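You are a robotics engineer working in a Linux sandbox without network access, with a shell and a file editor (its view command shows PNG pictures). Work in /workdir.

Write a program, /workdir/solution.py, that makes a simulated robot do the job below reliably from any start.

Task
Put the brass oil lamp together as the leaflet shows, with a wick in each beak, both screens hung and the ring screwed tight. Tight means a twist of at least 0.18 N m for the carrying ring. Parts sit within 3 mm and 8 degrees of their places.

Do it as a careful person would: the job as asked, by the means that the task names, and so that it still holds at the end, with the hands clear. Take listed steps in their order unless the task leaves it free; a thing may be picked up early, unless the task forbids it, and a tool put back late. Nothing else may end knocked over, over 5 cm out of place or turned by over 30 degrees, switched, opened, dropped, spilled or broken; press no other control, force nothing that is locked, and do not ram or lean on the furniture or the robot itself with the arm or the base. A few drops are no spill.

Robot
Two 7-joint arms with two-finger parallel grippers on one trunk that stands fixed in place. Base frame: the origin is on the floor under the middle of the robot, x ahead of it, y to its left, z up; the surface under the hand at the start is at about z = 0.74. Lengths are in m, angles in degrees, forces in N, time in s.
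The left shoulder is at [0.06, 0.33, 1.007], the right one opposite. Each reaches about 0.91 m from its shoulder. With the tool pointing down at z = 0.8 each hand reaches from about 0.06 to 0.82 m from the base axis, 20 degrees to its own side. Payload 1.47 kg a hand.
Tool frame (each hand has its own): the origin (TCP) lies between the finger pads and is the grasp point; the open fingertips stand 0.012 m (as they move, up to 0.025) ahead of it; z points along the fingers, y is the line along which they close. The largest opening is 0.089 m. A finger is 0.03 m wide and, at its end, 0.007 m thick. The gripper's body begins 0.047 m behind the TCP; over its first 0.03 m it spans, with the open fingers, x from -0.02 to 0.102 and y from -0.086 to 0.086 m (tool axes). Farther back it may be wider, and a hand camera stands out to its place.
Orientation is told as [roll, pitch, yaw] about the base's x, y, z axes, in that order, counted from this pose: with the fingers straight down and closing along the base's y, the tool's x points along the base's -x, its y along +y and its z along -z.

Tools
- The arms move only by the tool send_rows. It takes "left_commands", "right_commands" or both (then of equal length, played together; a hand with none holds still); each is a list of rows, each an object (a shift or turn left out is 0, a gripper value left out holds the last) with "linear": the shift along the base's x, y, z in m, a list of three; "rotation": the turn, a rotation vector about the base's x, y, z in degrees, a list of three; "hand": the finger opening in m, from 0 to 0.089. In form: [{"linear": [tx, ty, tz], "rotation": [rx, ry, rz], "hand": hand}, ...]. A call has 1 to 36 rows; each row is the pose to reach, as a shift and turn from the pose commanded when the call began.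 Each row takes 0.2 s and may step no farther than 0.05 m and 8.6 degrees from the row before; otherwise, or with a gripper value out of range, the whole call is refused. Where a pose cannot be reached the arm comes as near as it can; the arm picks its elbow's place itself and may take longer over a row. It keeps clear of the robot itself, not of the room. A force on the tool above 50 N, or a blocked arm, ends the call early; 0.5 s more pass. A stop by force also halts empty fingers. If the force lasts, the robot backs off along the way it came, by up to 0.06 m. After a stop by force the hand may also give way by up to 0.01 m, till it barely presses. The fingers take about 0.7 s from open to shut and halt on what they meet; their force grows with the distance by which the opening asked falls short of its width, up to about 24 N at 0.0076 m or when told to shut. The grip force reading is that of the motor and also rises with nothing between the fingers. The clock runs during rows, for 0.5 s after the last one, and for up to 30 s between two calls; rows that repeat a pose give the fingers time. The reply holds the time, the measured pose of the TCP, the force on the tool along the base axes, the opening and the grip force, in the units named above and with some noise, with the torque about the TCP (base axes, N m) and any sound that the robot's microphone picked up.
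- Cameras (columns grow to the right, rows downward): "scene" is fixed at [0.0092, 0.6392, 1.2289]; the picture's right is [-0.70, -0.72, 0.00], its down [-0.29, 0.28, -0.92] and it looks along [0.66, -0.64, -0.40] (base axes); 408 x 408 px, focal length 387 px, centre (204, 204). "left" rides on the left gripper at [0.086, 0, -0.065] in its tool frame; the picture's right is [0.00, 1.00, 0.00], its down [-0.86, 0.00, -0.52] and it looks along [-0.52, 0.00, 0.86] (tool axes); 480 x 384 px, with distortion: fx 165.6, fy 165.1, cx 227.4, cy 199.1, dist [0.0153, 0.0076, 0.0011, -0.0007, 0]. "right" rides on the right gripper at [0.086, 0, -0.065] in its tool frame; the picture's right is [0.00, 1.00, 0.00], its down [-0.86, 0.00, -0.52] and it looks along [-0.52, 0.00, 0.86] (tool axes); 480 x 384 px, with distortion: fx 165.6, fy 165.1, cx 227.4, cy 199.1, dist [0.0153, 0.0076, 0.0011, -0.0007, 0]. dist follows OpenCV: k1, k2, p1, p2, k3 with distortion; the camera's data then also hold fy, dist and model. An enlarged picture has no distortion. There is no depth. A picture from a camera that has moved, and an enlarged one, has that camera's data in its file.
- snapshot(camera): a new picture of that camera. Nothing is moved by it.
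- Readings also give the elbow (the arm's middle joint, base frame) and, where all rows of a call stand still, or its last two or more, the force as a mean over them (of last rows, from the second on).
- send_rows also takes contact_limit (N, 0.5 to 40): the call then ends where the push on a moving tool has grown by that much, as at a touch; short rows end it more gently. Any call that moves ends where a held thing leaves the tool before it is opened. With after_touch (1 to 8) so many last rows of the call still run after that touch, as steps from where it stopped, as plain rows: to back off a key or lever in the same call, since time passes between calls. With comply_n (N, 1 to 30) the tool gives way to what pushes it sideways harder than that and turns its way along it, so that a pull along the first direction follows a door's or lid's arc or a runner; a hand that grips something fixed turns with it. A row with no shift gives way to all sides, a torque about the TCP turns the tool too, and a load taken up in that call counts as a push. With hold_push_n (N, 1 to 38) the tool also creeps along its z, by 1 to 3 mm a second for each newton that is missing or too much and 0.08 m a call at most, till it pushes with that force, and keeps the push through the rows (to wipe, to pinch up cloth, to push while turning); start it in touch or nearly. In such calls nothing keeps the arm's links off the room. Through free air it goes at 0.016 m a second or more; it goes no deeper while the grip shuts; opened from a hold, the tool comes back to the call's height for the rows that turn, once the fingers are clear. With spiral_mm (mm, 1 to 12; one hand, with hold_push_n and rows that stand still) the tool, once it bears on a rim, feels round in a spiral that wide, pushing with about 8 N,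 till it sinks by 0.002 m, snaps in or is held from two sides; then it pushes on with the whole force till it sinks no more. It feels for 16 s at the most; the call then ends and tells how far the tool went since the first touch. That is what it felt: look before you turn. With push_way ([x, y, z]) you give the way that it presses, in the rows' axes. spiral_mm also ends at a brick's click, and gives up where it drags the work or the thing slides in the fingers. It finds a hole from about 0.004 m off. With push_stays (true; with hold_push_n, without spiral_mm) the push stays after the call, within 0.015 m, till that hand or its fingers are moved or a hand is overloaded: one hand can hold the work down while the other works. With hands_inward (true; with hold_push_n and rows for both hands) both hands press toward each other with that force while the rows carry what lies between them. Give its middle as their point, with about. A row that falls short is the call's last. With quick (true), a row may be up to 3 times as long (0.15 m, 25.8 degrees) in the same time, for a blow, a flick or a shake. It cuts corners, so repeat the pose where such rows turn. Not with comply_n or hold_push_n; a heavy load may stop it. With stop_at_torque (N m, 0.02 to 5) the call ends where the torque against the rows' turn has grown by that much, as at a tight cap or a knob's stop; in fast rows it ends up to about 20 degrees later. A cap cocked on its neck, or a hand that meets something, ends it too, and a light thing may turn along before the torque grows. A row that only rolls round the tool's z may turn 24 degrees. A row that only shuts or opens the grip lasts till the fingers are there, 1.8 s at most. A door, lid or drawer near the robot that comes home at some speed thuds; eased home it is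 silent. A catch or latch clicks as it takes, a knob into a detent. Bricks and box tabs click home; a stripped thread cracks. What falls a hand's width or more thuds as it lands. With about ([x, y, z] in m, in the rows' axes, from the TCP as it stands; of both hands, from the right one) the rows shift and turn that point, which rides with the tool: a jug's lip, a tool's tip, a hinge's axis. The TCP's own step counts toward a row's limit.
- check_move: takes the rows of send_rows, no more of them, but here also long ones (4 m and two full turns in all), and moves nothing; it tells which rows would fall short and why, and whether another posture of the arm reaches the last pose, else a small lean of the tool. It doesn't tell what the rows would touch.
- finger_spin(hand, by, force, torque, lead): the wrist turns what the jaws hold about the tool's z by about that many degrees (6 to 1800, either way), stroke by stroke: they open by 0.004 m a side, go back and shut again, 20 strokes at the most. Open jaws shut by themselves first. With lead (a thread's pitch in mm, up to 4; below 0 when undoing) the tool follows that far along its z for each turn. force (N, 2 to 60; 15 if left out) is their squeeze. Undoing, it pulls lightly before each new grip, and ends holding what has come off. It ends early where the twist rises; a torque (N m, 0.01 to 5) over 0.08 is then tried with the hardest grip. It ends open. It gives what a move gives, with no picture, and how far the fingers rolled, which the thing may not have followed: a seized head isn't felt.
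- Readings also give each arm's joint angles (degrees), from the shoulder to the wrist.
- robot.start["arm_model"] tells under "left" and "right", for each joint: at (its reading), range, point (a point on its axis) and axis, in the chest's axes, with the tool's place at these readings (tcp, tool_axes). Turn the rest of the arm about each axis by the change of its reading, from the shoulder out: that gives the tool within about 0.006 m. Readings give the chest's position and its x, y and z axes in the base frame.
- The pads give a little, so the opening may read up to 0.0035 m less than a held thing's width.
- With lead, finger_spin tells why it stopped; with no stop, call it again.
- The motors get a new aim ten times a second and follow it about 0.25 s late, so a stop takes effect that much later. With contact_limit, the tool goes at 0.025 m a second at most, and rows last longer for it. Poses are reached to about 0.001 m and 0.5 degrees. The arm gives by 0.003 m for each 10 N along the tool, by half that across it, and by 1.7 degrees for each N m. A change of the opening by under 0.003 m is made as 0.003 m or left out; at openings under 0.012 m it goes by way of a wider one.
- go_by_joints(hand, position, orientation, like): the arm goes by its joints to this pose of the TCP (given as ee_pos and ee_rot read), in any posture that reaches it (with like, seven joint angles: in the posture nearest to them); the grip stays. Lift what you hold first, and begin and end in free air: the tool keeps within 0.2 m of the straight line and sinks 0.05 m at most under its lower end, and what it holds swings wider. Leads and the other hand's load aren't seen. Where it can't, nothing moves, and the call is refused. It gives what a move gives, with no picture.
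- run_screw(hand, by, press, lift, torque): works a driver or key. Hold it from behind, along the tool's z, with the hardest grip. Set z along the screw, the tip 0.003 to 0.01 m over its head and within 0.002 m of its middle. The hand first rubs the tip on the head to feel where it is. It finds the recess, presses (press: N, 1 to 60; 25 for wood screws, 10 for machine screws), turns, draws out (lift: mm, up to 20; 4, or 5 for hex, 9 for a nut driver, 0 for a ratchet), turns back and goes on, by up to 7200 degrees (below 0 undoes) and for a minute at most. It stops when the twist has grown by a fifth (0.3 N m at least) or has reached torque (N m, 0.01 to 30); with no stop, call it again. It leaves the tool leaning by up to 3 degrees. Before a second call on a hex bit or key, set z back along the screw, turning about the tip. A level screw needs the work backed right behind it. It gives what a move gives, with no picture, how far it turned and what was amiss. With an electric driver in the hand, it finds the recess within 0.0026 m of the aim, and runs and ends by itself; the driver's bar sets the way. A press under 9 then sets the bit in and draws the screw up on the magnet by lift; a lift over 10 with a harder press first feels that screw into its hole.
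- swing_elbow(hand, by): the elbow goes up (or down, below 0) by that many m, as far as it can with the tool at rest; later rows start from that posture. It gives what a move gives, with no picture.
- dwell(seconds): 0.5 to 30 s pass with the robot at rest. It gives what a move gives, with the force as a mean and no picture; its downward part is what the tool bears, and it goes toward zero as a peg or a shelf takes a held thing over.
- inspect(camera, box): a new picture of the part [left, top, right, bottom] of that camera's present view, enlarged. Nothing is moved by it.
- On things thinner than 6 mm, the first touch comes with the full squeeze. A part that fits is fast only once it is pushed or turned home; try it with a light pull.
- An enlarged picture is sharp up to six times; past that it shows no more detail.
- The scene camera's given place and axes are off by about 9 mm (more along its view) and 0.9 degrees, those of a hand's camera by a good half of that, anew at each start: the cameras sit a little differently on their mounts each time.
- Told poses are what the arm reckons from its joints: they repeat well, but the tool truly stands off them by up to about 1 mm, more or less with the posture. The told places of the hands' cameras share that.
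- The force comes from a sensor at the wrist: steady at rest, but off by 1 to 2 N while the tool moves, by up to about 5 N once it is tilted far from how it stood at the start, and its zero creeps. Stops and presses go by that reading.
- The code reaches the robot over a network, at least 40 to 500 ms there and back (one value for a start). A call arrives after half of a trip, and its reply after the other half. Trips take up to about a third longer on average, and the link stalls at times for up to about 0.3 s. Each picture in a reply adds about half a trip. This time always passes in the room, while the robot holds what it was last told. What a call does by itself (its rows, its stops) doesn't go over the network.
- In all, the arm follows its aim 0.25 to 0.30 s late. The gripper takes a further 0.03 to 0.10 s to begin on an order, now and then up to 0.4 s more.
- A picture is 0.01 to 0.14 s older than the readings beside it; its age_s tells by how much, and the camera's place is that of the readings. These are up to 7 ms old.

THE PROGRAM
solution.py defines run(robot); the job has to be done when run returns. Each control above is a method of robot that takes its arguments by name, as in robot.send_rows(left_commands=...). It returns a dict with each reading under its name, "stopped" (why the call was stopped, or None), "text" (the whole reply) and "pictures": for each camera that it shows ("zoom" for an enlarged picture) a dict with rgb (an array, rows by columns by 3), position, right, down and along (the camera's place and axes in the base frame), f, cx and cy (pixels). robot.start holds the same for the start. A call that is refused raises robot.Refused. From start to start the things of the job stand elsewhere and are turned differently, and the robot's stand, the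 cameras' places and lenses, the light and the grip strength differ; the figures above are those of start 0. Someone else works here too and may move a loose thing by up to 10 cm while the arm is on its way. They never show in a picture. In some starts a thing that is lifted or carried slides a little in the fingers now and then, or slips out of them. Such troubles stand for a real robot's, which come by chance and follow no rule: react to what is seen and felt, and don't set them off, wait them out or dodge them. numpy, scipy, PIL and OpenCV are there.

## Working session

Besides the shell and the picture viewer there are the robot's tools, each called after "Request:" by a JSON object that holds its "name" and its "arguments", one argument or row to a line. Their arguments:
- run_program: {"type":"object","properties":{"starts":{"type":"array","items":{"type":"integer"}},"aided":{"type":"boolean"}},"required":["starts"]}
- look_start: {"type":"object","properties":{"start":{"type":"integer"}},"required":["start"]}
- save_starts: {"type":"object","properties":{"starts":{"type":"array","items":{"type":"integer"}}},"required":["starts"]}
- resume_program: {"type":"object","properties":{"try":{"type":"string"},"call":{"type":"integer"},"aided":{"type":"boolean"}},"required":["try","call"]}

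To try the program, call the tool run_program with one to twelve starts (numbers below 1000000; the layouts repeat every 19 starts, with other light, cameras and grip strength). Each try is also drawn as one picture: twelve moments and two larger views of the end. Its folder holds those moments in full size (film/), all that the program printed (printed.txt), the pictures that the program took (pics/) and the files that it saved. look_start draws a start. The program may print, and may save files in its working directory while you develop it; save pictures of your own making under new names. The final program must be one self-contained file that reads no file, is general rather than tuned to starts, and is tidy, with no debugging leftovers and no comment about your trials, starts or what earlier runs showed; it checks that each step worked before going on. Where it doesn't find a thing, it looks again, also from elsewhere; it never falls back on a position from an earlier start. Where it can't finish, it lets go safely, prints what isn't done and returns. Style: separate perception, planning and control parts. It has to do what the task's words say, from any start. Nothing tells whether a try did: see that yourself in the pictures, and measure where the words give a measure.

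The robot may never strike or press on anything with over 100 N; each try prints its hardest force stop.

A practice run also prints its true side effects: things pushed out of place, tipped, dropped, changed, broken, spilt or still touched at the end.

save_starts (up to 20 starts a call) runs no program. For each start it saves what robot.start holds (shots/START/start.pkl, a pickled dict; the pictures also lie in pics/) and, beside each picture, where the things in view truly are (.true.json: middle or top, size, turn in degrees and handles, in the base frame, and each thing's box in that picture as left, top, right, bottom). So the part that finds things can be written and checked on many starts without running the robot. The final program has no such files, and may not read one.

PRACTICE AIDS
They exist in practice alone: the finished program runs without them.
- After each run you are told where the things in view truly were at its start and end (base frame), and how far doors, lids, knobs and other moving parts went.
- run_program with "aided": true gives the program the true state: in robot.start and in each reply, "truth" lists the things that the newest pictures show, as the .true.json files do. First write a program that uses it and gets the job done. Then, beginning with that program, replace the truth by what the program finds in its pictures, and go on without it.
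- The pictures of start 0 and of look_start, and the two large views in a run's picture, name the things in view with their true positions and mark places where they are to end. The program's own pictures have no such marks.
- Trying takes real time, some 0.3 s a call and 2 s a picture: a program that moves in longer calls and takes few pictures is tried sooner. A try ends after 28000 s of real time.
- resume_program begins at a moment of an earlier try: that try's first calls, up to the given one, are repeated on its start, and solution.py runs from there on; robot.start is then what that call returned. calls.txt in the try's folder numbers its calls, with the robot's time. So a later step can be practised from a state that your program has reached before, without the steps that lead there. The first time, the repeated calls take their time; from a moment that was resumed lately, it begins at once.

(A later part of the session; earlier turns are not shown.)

```bash
cd /workdir && ls && wc -l src/* && cat build.sh && cat src/e_planning.py
```

```text
build.sh
dev
mont.py
pics
runs
shots
show.py
solution.py
src
start0
v
   108 src/a_geometry.py
   126 src/b_shapes.py
   298 src/c_vision.py
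   315 src/c_vision_find.py
   164 src/c_vision_track.py
   272 src/d_kinematics.py
   576 src/e_planning.py
   143 src/f_control.py
   586 src/g_job.py
  2588 total
#!/bin/bash
# build.sh [dev [extra.py]]
cd /workdir
if [ "$1" = dev ]; then cat $(ls src/*.py | LC_ALL=C sort) $2 dev/wrap.py > solution.py; else cat $(ls src/*.py | LC_ALL=C sort) > solution.py; fi
python3 -m py_compile solution.py && wc -l solution.py; rm -rf __pycache__


# ======================================================================================
# Planning: grips, seats and the ways to them
# ======================================================================================


@dataclass(eq=False)
class Grip:
    """The tool's pose in a part's frame, the width between the pads and the middle of their contact."""
    tool: np.ndarray
    width: float
    contact: np.ndarray
    cost: float = 0.0


def grips(width, contact, leans, depth, shift=0, axes=np.eye(4), cost=0.0):
    """Grips that close along y of `axes`, with the camera on either side (sizes in mm, leans in degrees).

    The tool points down and leans over to the +x side. The fingertips reach `depth` past the contact,
    and the pads' middle lies `shift` beside it, towards their upper edge.
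    """
    contact, pad = MM * np.array(contact, float), pose((shift * MM, 0, depth * MM - fingertip(width * MM)))
    return [Grip(pose(contact) @ axes @ spin(Y, lean * DEG) @ TOOL_DOWN @ pad @ spin(Z, flip), width * MM, contact, cost)
            for lean in leans for flip in (0, np.pi)]


def about_z(degrees):
    return spin(Z, degrees * DEG)


GRIPS = {
    FOOT: grips(7, (0, 0, 68), (45, 60), 12),
    BALUSTER: grips(24, (0, 0, 37), (37, 42), 8) + grips(33, (0, 0, 12), (70, 85, 100), 7, 5, cost=0.5)
    + grips(33, (0, 0, 12), (130, 180), 7, cost=0.5),
    DISH: grips(22, (0, 0, 19.5), (37, 42), 6, 7),
    BEAD: grips(26.4, (0, 0, 10), (35, 40), 5, 9) + grips(26.4, (0, 0, 10), (75, 90), 8, 6, cost=0.5),
    FONT: grips(53, (0, 0, 26), (0,), 4, axes=about_z(45)) + grips(53, (0, 0, 26), (30,), 5, 3, about_z(45), 0.3)
    + grips(53, (0, 0, 26), (180,), 2.5, axes=about_z(45), cost=0.5),
    WICK: grips(11.8, (0, 0, 20), (0,), 5.5) + grips(11.8, (0, 0, 22), (25,), 4.8, cost=0.3)
    + grips(11.8, (0, 0, 23.5), (45,), 3.2, -12.8, cost=0.5) + grips(11.8, (0, 0, 20), (98,), 4.5, 10.5, cost=0.3),
    COVER: grips(21, (0, 0, 25), (0,), 9) + grips(21, (0, 0, 25), (25, 45), 5.5, 7, cost=0.3)
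    + grips(54, (0, 0, 1.5), (120, 150, 180), 6, cost=0.5),
    ARM: grips(20.8, (0, 0, 14), (0,), 10) + grips(20.8, (0, 0, 15), (-25, 25), 6, cost=0.3)
    + [grip for turn in range(30, 180, 30) for grip in grips(20.8, (0, 0, 17), (0,), 5, axes=about_z(turn), cost=0.3)]
    + [grip for side in (1, -1) for roll, width in ((0, 5.6), (90, 6.9))
       for grip in grips(width, (side * 48, 0, 7), (0, 180), 4, axes=spin(X, roll * DEG), cost=0.5)],
    SCREEN: grips(48, (-1, 0, 1.6), (20, 35, 50, 67, 80, 90), 8) + grips(48, (-1, 0, 8), (20, 35, 50), 6, cost=0.3)
    + grips(48, (-1, 0, 1.6), (50, 67, 80, 90), 5, cost=0.4) + grips(48, (-1, 0, 1.6), (20, 35, 50), 6, -9, cost=0.4)
    + [grip for roll in (33, -33) for grip in grips(53.5, (-1, 0, 1.3), (50, 67, 85, 100), 6, 0, spin(X, roll * DEG), 0.7)]
    + [grip for roll in (70, -70) for grip in grips(64.2, (-1, 0, 0), (60, 75, 105, 120), 6, 0, spin(X, roll * DEG), 1.1)]
    + grips(8.6, (-14, 0, 8), (-90,), 8, cost=0.3) + grips(8.6, (-14, 0, 8), (-110, -70), 4, cost=0.5)
    + [grip for way in (-90, -60, -30, 0, 30, 60, 90)
       for grip in grips(1.9, (-1, 10 * np.sin(way * DEG), -23), (180 - way,), 6, axes=about_z(90), cost=0.7)],
    RING: grips(6, (0, 0, 53), (0,), 11) + grips(40.8, (0, 0, 36.3), (100,), 4.5, -9, about_z(90))
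    + grips(40.8, (0, 0, 36.3), (80, 90, 115), 2.5, -9, about_z(90), 0.4),
}
STACK = {BALUSTER: 40 * MM, DISH: 78 * MM, BEAD: 98 * MM, FONT: 118 * MM, COVER: 148 * MM, ARM: 174 * MM, RING: 196 * MM}
SPARES = ((16 * MM, 0.0), (8 * MM, 0.4))  # how much wider than a part the fingers open, and the cost of that
GOOD_ENOUGH, PASSING, NO_WAY = 1.2, 4.0, 100.0  # costs: of a plan that needs no rival, of a handover, of no plan


@dataclass(eq=False)
class Seat:
    """Where a part is to go, on a host or else on the table, and how deep it goes in there."""
    host: Thing | None
    local: np.ndarray
    depth: float

    @property
    def frame(self):
        return self.host.frame @ self.local if self.host else self.local

    @property
    def entry(self):
        """How far over the seat a hand comes and goes: clear of it with the part, and clear of the part without."""
        return max(self.depth + 0.025, 0.065)

    def frames(self, shape):
        """All the poses in which a part of this shape fills the seat; on the table it may face any way."""
        frames = self.frame @ symmetries(shape)
        if self.host or (self.frame[2, 2] > 0.99 and not shape.order):
            return frames
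        turns = [twist(np.r_[0, 0, 0, 0, 0, yaw], carry(self.frame, shape.middle)) for yaw in np.arange(12) * 30 * DEG]
        return np.concatenate([turn @ frames for turn in turns])


@dataclass(eq=False)
class Reach:
    """A hand's way into a piece of work: tool poses from the entry to the work, and the posture at the entry."""
    cost: float
    hand: object
    target: object
    grip: Grip
    opening: float
    way: np.ndarray
    posture: np.ndarray


def cheapest(options):
    return min((option for option in options if option), key=lambda option: option.cost, default=None)


def symmetries(shape):
    count = shape.order or 24
    return np.array([spin(Z, 2 * np.pi * i / count) for i in range(count)])


def backed(tools, directions, distances):
    """For each tool pose, the poses at these distances from it along its direction."""
    ways = np.repeat(tools[:, None], len(distances), axis=1)
    ways[..., :3, 3] += np.broadcast_to(directions, (len(tools), 3))[:, None] * np.array(distances)[:, None]
    return ways


def tightness(gaps, roomy=0.012):
    """The cost of passing things so closely."""
    return np.where(gaps > 1.5 * MM, 1.5 * (1 - np.minimum(gaps / roomy, 1)) ** 2, np.inf)


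def way_gap(space, ways, boxes):
    """The least gap of the hand along each way, on which it doesn't turn. The work, at its end, is looked at first."""
    gaps, corners = np.full(len(ways), AMPLE), list(np.swapaxes(ways, 0, 1))
    between = [np.linspace(a, b, int(norm((b - a)[:, :3, 3]).max(initial=0) / 0.018) + 2)[1:-1] for a, b in zip(corners, corners[1:])]
    for tools in itertools.chain(corners[::-1], *between):
        open_ways = np.flatnonzero(gaps > 0)
        gaps[open_ways] = np.minimum(gaps[open_ways], space.hand_gap(tools[open_ways], boxes))
    return gaps


def best_postures(space, ways):
    """For each way, the best posture at its entry and the cost of following it from there (inf if it can't)."""
    postures, costs = np.zeros((len(ways), 7)), np.full(len(ways), np.inf)
    if len(ways) == 0:
        return postures, costs
    chain = space.chain
    entries, index = chain.postures(ways[:, 0])
    q, slack, gap = entries, np.full(len(index), np.inf), np.full(len(index), AMPLE)
    for step in range(ways.shape[1]):
        if len(q) == 0:
            return postures, costs
        q, arrived = chain.track(q, ways[index, step], rounds=6)
        slack, gap = np.minimum(slack, chain.slack(q)), np.minimum(gap, space.arm_gap(q))
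        keep = arrived & (slack > 0) & (gap > 3 * MM)
        entries, index, q, slack, gap = entries[keep], index[keep], q[keep], slack[keep], gap[keep]
    strain = 1.5 * (1 - np.minimum(slack / (25 * DEG), 1)) ** 2 + tightness(gap, AMPLE)
    strain += abs(entries[:, [2, 4, 6]]) @ (0.1, 0.15, 0.03)
    for k in np.argsort(-strain):
        postures[index[k]], costs[index[k]] = entries[k], strain[k]
    return postures, costs


def best_reach(hand, space, target, grip, ways, extras=0.0):
    """The best of the ways to take or leave a part with a grip, or None."""
    near = norm(ways[..., :3, 3] - 0.25 * ways[..., :3, 2] - hand.chain.shoulder).max(axis=1) < 0.75
    near &= space.floor_gap(ways[:, -1], hand_boxes(grip.width)) > MM
    ways, extras = ways[near], np.broadcast_to(extras, len(ways))[near]
    options = np.array([tightness(way_gap(space, ways, hand_boxes(grip.width + spare))) + cost for spare, cost in SPARES])
    costs = grip.cost + extras + options.min(axis=0)
    usable = np.flatnonzero(np.isfinite(costs))
    postures, strains = best_postures(space, ways[usable])
    if not np.isfinite(strains).any():
        return None
    best = np.argmin(costs[usable] + strains)
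    k = usable[best]
    opening = grip.width + SPARES[np.argmin(options[:, k])][0]
    return Reach(costs[k] + strains[best], hand, target, grip, opening, ways[k], postures[best])


def plan_pick(hand, space, part, grip):
    """The best way to take a part off the table with a grip: straight down, or along the tool."""
    tools = part.frame @ symmetries(part.shape) @ grip.tool
    tools = tools[tools[:, 2, 2] < -0.3]
    leaning = tools[tools[:, 2, 2] > -0.97]
    distances = (0.085, 0.05, 0.02, 0)
    ways = np.concatenate([backed(tools, Z, distances), backed(leaning, unit(0.4 * Z - leaning[:, :3, 2]), distances)])
    return best_reach(hand, space, part, grip, ways, 0.3 * (np.arange(len(ways)) >= len(tools)))


def plan_place(hand, space, shape, seat, grip):
    """The best way to lower a part into its seat with a grip."""
    tools = seat.frames(shape) @ grip.tool
    upright = tools[:, 2, 2] < (-0.99 if shape is RING and seat.host else 0.15)
    heights = np.r_[seat.entry, np.linspace(seat.depth, 0, int(seat.depth / 0.05) + 2)]
    return best_reach(hand, space, seat, grip, backed(tools[upright], Z, heights + release_height(shape, seat)))


def release_height(shape, seat):
    """How far over its seat a part is let go: with the font on the rod, the rod's tip would meet the palm."""
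    return 2 * MM if shape is FONT and seat.host else 0.0


@dataclass
class World:
    """What is known of the table, the things on it and the hands.

    `lamp` lists the foot and what is on it; `site` is where it is to be built;
    `attempts` counts what has been tried since a part was last put anywhere: picks by hand and grip, pushes by their way.
    """
    table: Table
    hands: list
    things: list = field(default_factory=list)
    lamp: list = field(default_factory=list)
    site: np.ndarray = field(default_factory=lambda: np.array([0.5, 0, TABLE_TOP]))
    tight: bool = False
    attempts: Counter = field(default_factory=Counter)

    def other(self, hand):
        return self.hands[hand is self.hands[0]]

    def loose(self, shape=None):
        held = [hand.load for hand in self.hands]
        return [thing for thing in self.things if thing not in self.lamp + held and shape in (None, thing.shape)]

    def mounted(self, shape):
        return [thing for thing in self.lamp if thing.shape is shape]

    def mount(self, part):
        """Counts a part to the lamp."""
        self.things += [part] * (part not in self.things)
        self.lamp.append(part)
        balance_arm(self.lamp)

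    def space(self, hand, posture=None, work=(), ignoring=()):
        """The room for a hand, with the other arm where it is or else in the given posture."""
        other = self.other(hand)
        tools, links = other.chain.spheres(other.q if posture is None else posture)
        things = [thing for thing in self.things if thing not in (hand.load, *work, *ignoring)]
        things.append(Thing(hand_shape(round(other.opening / MM)), tools[0]))
        return Space(hand.chain, self.table, np.vstack([links[0], other.chain.column()]), cloud_of(things), cloud_of(work))

    def free_space(self, hand, work=(), ignoring=()):
        """The room for a hand once the other one is out of the way."""
        return self.space(hand, self.other(hand).home, work, ignoring)


def cloud_of(things):
    return np.vstack([np.empty((0, 4))] + [thing.cloud for thing in things])


def passable(world, reach):
    """Whether a hand gets from where it waits to the entry of a piece of work."""
    hand = reach.hand
    return plan_travel(world.free_space(hand), hand.home, reach.posture, hand_boxes(reach.opening)) is not None


def free_seats(world, shape):
    """The seats on the lamp that wait for a part of this shape."""
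    foot = world.lamp[0]
    if shape is WICK:
        seats = [Seat(world.mounted(FONT)[0], turn @ WICK_SOCKET, 11.6 * MM) for turn in symmetries(FONT)]
    elif shape is SCREEN:
        # The arm tips on the rod: a socket sinks under a screen, and it stands high while the other one is loaded.
        arm, sag = world.mounted(ARM)[0], 74 * MM * ARM_TIP
        sunk, depth = inverse(arm.frame) @ raised(levelled(arm), -sag), 13.3 * MM + sag * (1 + len(world.mounted(SCREEN)))
        seats = [Seat(arm, sunk @ turn @ SCREEN_SOCKET, depth) for turn in symmetries(ARM)]
    else:
        host = world.mounted(FONT)[0] if shape is ARM else foot
        # The screen arm is to lie square to the right hand's reach, so that this hand gets at both its ends.
        turn = heading(foot.frame[:3, 3] - world.hands[1].chain.shoulder) + np.pi / 2 - heading(host.frame[:2, 0])
        turn -= wrap(turn, np.pi / 2) * (shape is ARM)
        height = foot.frame[2, 3] + STACK[shape] - host.frame[2, 3]
        seats = [Seat(host, pose(height * Z) @ spin(Z, turn), FOOT.height - STACK[shape])]
    return [seat for seat in seats if all(norm(seat.frame[:3, 3] - part.frame[:3, 3]) > 0.02 for part in world.mounted(shape))]


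def plan_fetch(world, parts, seats):
    """Shares the seats out among the parts. Returns the easiest pick and its seat, or None.

    The hand that picks a part can seat it, or else pass it to the other hand.
    """
    shape = parts[0].shape

    @cache
    def room(hand, part):
        return world.free_space(hand, [part]) if part else world.free_space(hand, world.lamp, parts)

    @cache
    def pick(hand, part, grip):
        reach = plan_pick(hand, room(hand, part), part, grip)
        return reach and replace(reach, cost=reach.cost + PASSING * max(world.attempts[hand, grip] - 1, 0))

    @cache
    def place(hand, seat, grip):
        return plan_place(hand, room(hand, None), shape, seat, grip)

    @cache
    def gets_to(reach):
        return passable(world, reach)

    def route(part, seat):
        picks, best, least = [], None, NO_WAY
        for grip in sorted(GRIPS[shape], key=lambda grip: grip.cost):
            if least < GOOD_ENOUGH + 2 * grip.cost:
                break
            for option in filter(None, (pick(hand, part, grip) for hand in world.hands)):
                picks.append(option)
                onward = option.cost < least and place(option.hand, seat, grip)
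< truncated lines 327-354 >
... if gaps.max() > 2.5 * MM:
            options.append((place.cost + tightness(gaps.max()), place, ways[np.argmax(gaps)]))
    return sorted(options, key=lambda option: option[0])


def plan_meeting(world, giver, part, held, onward):
    """Where one hand passes a part to the other, for one of the onward places: the ways of both, or None."""
    taker, table, random = world.other(giver), world.table, np.random.default_rng(0)
    spaces = {hand: world.free_space(hand, ignoring=[part]) for hand in world.hands}
    giving = backed(held.tool[None], -held.tool[:3, 2], (0, 0.04, 0.085))[0]
    for _, place, taking in mating_grips(part.shape, held, onward)[:3]:
        frames = np.tile(np.eye(4), (6000, 1, 1))
        frames[:, :3, :3] = Rotation.random(len(frames), random).as_matrix()
        frames[:, :3, 3] = random.uniform((table.front + 0.06, -0.25, table.top + 0.1), (0.62, 0.25, table.top + 0.32), (len(frames), 3))
        sides = ((giver, giving, held, SPARES[1][0]), (taker, taking, place.grip, SPARES[0][0]))
        for hand, way, _, _ in sides:
            ahead = frames[:, :3, :3] @ way[0, :3, 2]
            frames = frames[(ahead[:, 2] < 0.1) & (ahead[:, 0] > -0.3) & (ahead[:, 1] * hand.side < 0.1)]
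        frames = frames[:250]
        costs, postures = 3 * (frames[:, 2, 3] - table.top), []
        for hand, way, grip, spare in sides:
            ways, boxes = frames[:, None] @ way, hand_boxes(grip.width + spare)
            gaps = np.minimum(way_gap(spaces[hand], ways[:, [0, -1]], boxes), spaces[hand].floor_gap(ways[:, -1], boxes))
            entries, strains = best_postures(spaces[hand], ways)
            costs = costs + strains + 2 * tightness(gaps - 0.015)
            postures.append(entries)
        for k in np.argsort(costs)[:min(np.isfinite(costs).sum(), 10)]:
            arrived = taker.chain.track(postures[1][k], frames[k] @ taking[-1:], rounds=8)[0]
            if world.space(taker, postures[0][k], ignoring=[part]).arm_gap(np.vstack([postures[1][k], arrived])).min() > 0.01:
                return [Reach(costs[k], hand, part, grip, grip.width + spare, frames[k] @ way, entries[k])
                        for (hand, way, grip, spare), entries in zip(sides, postures)]
    return None


def distances_to(things, spots):
    """How far each spot on the table is from each thing, seen from above."""
    return np.array([cKDTree(thing.cloud[:, :2]).query(spots[:, :2])[0] for thing in things])


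def choose_site(world):
    """Where to build the lamp: in good reach of both hands and away from the parts that go on late.

    Returns the foot's place and the parts that have to be set aside before it can slide there.
    """
    foot, table = world.lamp[0], world.table
    spots = level_grid(np.arange(max(table.front + 0.08, 0.36), 0.64, 0.01), np.arange(-0.16, 0.17, 0.01)).reshape(-1, 3)
    spots = np.vstack([foot.frame[:3, 3], spots])
    things = world.loose()
    paths = np.linspace(spots[0], spots, 20)
    passing = distances_to(things, paths.reshape(-1, 3)).reshape(len(things), *paths.shape[:2])
    distances, blocking = passing[:, -1], passing.min(axis=1) < np.minimum(passing[:, 0] - 0.5 * MM, 0.071)
    costs = 0.7 * (np.arange(len(spots)) > 0) + 3 * abs(spots[:, 1])
    for hand in world.hands:
        costs += (np.maximum(norm((spots - hand.chain.shoulder)[:, :2]) - 0.54, 0) / 0.05) ** 2
    for thing, distance, blocks in zip(things, distances, blocking):
        late = thing.shape in (WICK, COVER, ARM, SCREEN, RING)
        crowding = (1.5 if late else 0.3) * np.maximum(1 - (distance - 0.07) / (0.08 if late else 0.04), 0) ** 2
        moving = np.inf if thing.shape not in GRIPS else 1.5 if thing.frame[2, 2] > 0.99 else 3.0
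        costs += np.where(blocks, moving, crowding)
    best = np.argmin(costs)
    return spots[best], [thing for thing, blocks in zip(things, blocking) if blocks[best]]


def spare_seats(world, part, frames, shared=False):
    """Free spots on the table for a part that lies as in these poses, near it and well away from the lamp's site.

    They are in good reach of one hand, or of both if `shared`.
    """
    table, shape = world.table, part.shape
    spots = level_grid(np.arange(table.front, table.back, 0.03), np.arange(table.right, table.left, 0.03)).reshape(-1, 3)
    room = distances_to([thing for thing in world.things if thing is not part], spots).min(axis=0) - shape.radius
    reach = (np.max if shared else np.min)([norm(spots - hand.chain.shoulder) for hand in world.hands], axis=0)
    away = norm((spots - part.middle)[:, :2])
    costs = away + (away < 0.04) + 4 * np.maximum(0.06 - room, 0) + (4 if shared else 2) * np.maximum(reach - 0.55, 0)
    aside = cKDTree(np.linspace(world.lamp[0].frame[:3, 3], world.site, 20)).query(spots)[0] - shape.radius
    costs += 10 * (~table.holds(spots, shape.radius + 0.04) | (room < 0.025) | (aside < 0.085))
    costs += 10 * (norm(spots - world.site) < shape.radius + 0.15)
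    seats = []
    for _ in range(2):
        spot = spots[np.argmin(costs)]
        costs += 5 * (norm(spots - spot) < 0.15)
        for frame in frames:
            low = np.r_[carry(frame, shape.middle)[:2], carry(frame, shape.vertices)[:, 2].min()]
            seats.append(Seat(None, pose(spot - low) @ frame, 0.05))
    return seats


def natural_rests(shape):
    """How a part is best left on the table: upright, or a screen face up on its hook, sloping or about to sink so."""
    return [spin(Y, -67 * DEG), spin(Y, -87 * DEG)] if shape is SCREEN else [np.eye(4)]


def plan_aside(world, part):
    """The pick and the spare seat for moving a loose part out of the way, or None."""
    return plan_fetch(world, [part], spare_seats(world, part, [part.frame, natural_rests(part.shape)[0]]))


def neighbours(world, parts):
    """The loose parts that lie close to these, the closest first."""
    points = cloud_of(parts)
    gaps = {thing: distances_to([thing], points).min() for thing in world.loose() if thing.shape in GRIPS and thing not in parts}
    return sorted((thing for thing in gaps if gaps[thing] < 0.05), key=gaps.get)


def plan_clearing(world, parts, seats):
    """A move that frees one of the parts for the seats: that of a close neighbour, or of the part itself. Else None."""

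    def fetchable(candidates, gone):
        return plan_fetch(replace(world, things=[thing for thing in world.things if thing not in gone]), candidates, seats)

    crowding = neighbours(world, parts)
    for count, thing in enumerate(crowding, 1):
        if fetchable(parts, crowding[:count]) and (plan := plan_aside(world, thing)):
            return plan
    for part in parts:
        for seat in spare_seats(world, part, [*natural_rests(part.shape), part.frame], shared=True):
            if (plan := plan_fetch(world, [part], [seat])) and fetchable([Thing(part.shape, seat.frame)], [part]):
                return plan
    return None


def push_ways(world, part, length):
    """The ways in which a part can slide this far along the table, among them those along its nearest neighbour, and their costs."""
    things, points = [thing for thing in world.things if thing is not part], part.cloud[:, :3]
    obstacles = cloud_of(things)[:, :3]
    tree = cKDTree(obstacles[obstacles[:, 2] > points[:, 2].min() + 2 * MM])
    neighbour = things[np.argmin(distances_to(things, points).min(axis=1))]
    for way in carry(spin(Z, heading(neighbour.frame[:2, 0])), np.c_[circle(1, 12), np.zeros(12)]):
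        end = part.middle + length * way
        touching = [np.mean(tree.query(points + share * length * way, distance_upper_bound=2.5 * MM)[0] < np.inf)
                    for share in (0, 0.12, 0.3, 0.6, 1)]
        if max(touching) < 1.3 * touching[0] + 0.015 and world.table.holds(end, part.shape.radius):
            room = distances_to(things, points + length * way).min()
            crowding = 30 * max(0.05 - room, 0) + 30 * max(0.2 - norm((end - world.site)[:2]), 0)
            crowding += sum(PASSING / 2 for edge in (0.01, 0.025, 0.04) if not world.table.holds(end, part.shape.radius + edge))
            yield way, crowding + PASSING * world.attempts[tuple(way.round(1))]


@cache
def pushers(band_mm):
    """Poses of shut fingers that push along x with their lowest band, from the origin, and half the width of that band."""
    points, tools, halves = hand_shape(0).cloud[:, :3], [], []
    for yaw, lean in itertools.product(range(0, 360, 30), (0, 25, 45)):
        for roll in range(0, 360 if lean else 1, 90):
            tool = about_z(yaw) @ spin(Y, lean * DEG) @ TOOL_DOWN @ about_z(roll)
            tips, body = carry(tool, points[points[:, 2] > -0.03]), carry(tool, points[points[:, 2] < -0.045])
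            tips = tips[tips[:, 2] < tips[:, 2].min() + band_mm * MM]
            low, high = tips.min(axis=0), tips.max(axis=0)
            if body[:, 2].min() > low[2] + 0.015:
                tools.append(pose(-np.array([high[0], (low[1] + high[1]) / 2, low[2]])) @ tool)
                halves.append((high[1] - low[1]) / 2)
    return np.array(tools), np.array(halves)


def plan_nudge(world, part, length=0.045):
    """How shut fingers can push a part into more room, or None. The push is short, in case a stand goes along."""
    table, boxes, points = world.table, hand_boxes(0.0), part.cloud[:, :3]
    top = points[:, 2].max() - table.top
    heights = [2 * MM] + [height for height in (12 * MM, min(top - 7 * MM, 0.03)) if 11 * MM < height < top - 6 * MM]
    steps = [(0, 0.085), (0, 0.03), (0, 0), (0.03, 0), (length + 0.006, 0), (length - 0.004, 0.085)]
    ways, costs = [], []
    for way, cost in push_ways(world, part, length):
        start = pose((part.middle + way * (np.min((points - part.middle) @ way) - 0.006)) * (1, 1, 0)) @ spin(Z, heading(way))
        for height, side in itertools.product(heights, (0, -1, 1)):
            tools, halves = pushers(max(round((part.middle[2] - table.top - height) / MM), 4))
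            tools = backed(tools, Y * side * (halves[:, None] - 3 * MM), [1])[:, 0]
            ways.append(np.stack([start @ pose((along, 0, table.top + height + up)) @ tools for along, up in steps], axis=1))
            costs.append(cost + 40 * height + 0.5 * abs(side) + 2 * (1 + tools[:, 2, 2]) + 70 * np.maximum(0.016 - halves, 0))
    if not ways:
        return None
    ways, costs = np.concatenate(ways), np.concatenate(costs)
    for batch in np.array_split(np.argsort(costs), len(costs) // 400 + 1):
        options, paths = [], ways[batch]
        for hand in world.hands:
            space = world.free_space(hand, ignoring=[part])
            totals = costs[batch] + tightness(np.minimum(way_gap(space, paths, boxes), 3 * box_gap(paths[:, 2], boxes, part.cloud)))
            usable = np.argsort(totals)[:min(np.isfinite(totals).sum(), 60)]
            options.append(cheapest(Reach(totals[k] + strain, hand, part, None, 0.0, paths[k], posture)
                                    for k, posture, strain in zip(usable, *best_postures(space, paths[usable])) if np.isfinite(strain)))
        if best := cheapest(option for option in options if option and passable(world, option)):
            return best
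    return None


def plan_shift(world):
    """The best way to take the foot low by its rod, slide it to the site and leave it there, or None.

    The fingers should push the rod ahead of a pad: if they draw it by friction, it creeps out of them.
    """
    foot, picks = world.lamp[0], []
    shift = (world.site - foot.frame[:3, 3]) * (1, 1, 0)
    for hand, grip in itertools.product(world.hands, GRIPS[FOOT]):
        tools = foot.frame @ symmetries(FOOT) @ grip.tool
        taking = backed(tools, unit(0.4 * Z - tools[:, :3, 2]), (0.085, 0))
        sliding = [pose(share * shift) @ taking[:, 1:] for share in (0.25, 0.5, 0.75, 1)]
        ways = np.concatenate([taking, *sliding, pose(shift) @ taking[:, :1]], axis=1)
        rod = tightness(3 * box_gap(taking[0], hand_boxes(grip.width + SPARES[0][0]), foot.cloud).min())
        drag = 2 * abs(np.cross(tools[:, :3, 1], unit(shift))[:, 2])
        picks.append(best_reach(hand, world.free_space(hand, ignoring=[foot]), foot, grip, ways, rod + drag))
    return cheapest(pick for pick in picks if pick and passable(world, pick))


def seated_tool(hand, seat):
    """The tool's pose that brings its load into a seat with the least turn."""
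    part = hand.load
    if part.shape.order and part.shape is not RING:
        frames = seat.frame @ symmetries(part.shape)
        return frames[np.argmin(norm(turn_between(part.frame, frames)))] @ hand.grip.tool
    turn = Rotation.align_vectors(seat.frame[:3, 2], part.frame[:3, 2])[0].as_matrix()
    return pose(seat.frame[:3, 3], turn @ part.frame[:3, :3]) @ hand.grip.tool


def plan_stop(hand, space, tools, extras):
    """The best posture for waiting with open fingers at one of these tool poses, or None."""
    postures, costs = best_postures(space, np.array(tools)[:, None])
    costs += extras + tightness(space.hand_gap(np.array(tools), hand_boxes(FULL_OPENING)) - 0.01)
    return postures[np.argmin(costs)] if np.isfinite(costs).any() else None


def plan_home(world, hand):
    """Where a hand waits, out of the other one's way, with its camera on the lamp's site."""
    options = list(itertools.product((0.31, 0.35), (0.38, 0.34, 0.30), (15, 5, -5)))
    tools = []
    for x, y, tilt in options:
        place = np.array([x, hand.side * y, world.table.top + 0.37])
        tools.append(pose(place) @ spin(Z, heading(world.site - place)) @ spin(Y, -tilt * DEG) @ TOOL_DOWN)
    posture = plan_stop(hand, world.space(hand), tools, np.array(options) @ (2, -6, -0.02))
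    return hand.home if posture is None else posture


def plan_lookout(world, hand, eye, yaw, dip):
    """The posture that puts a hand's camera at or near a point, looking this way, or None."""
    options = list(itertools.product((0, 10, 20), (0, 0.04, 0.08)))
    mount, tools = hand.camera.told, []
    for turn, back in options:
        frame = spin(Z, hand.side * (yaw + turn) * DEG) @ spin(Y, dip * DEG - np.arcsin(mount[2, 2])) @ TOOL_DOWN
        tools.append(pose(eye - back * X - carry(frame, mount[:3, 3])) @ frame)
    return plan_stop(hand, world.space(hand), tools, np.array(options) @ (0.06, 15))


def far_lookouts(table, hand, shift):
    """Where a hand's camera surveys its half of the table from: places, yaws and dips (degrees)."""
    middle = np.array([table.front, table.right + (0.86 if hand.side > 0 else 0.38), table.top + 0.385])
    return [(middle + (x + shift[0], hand.side * (y + shift[1]), 0), yaw, dip)
            for x, y, yaw, dip in ((0.02, 0, 0, 58), (0.14, -0.07, 10, 50), (0.47, -0.03, 170, 66), (0.30, 0.03, 180, 59))]


def near_lookouts(thing, hand):
    """Where a hand's camera sees a thing from, close and from all sides: places, yaws and dips (degrees)."""
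    return [(thing.middle - 0.25 * (about_z(hand.side * yaw) @ spin(Y, dip * DEG))[:3, 0], yaw, dip)
            for yaw, dip in ((-55, 48), (0, 75), (55, 48), (170, 58))]
```

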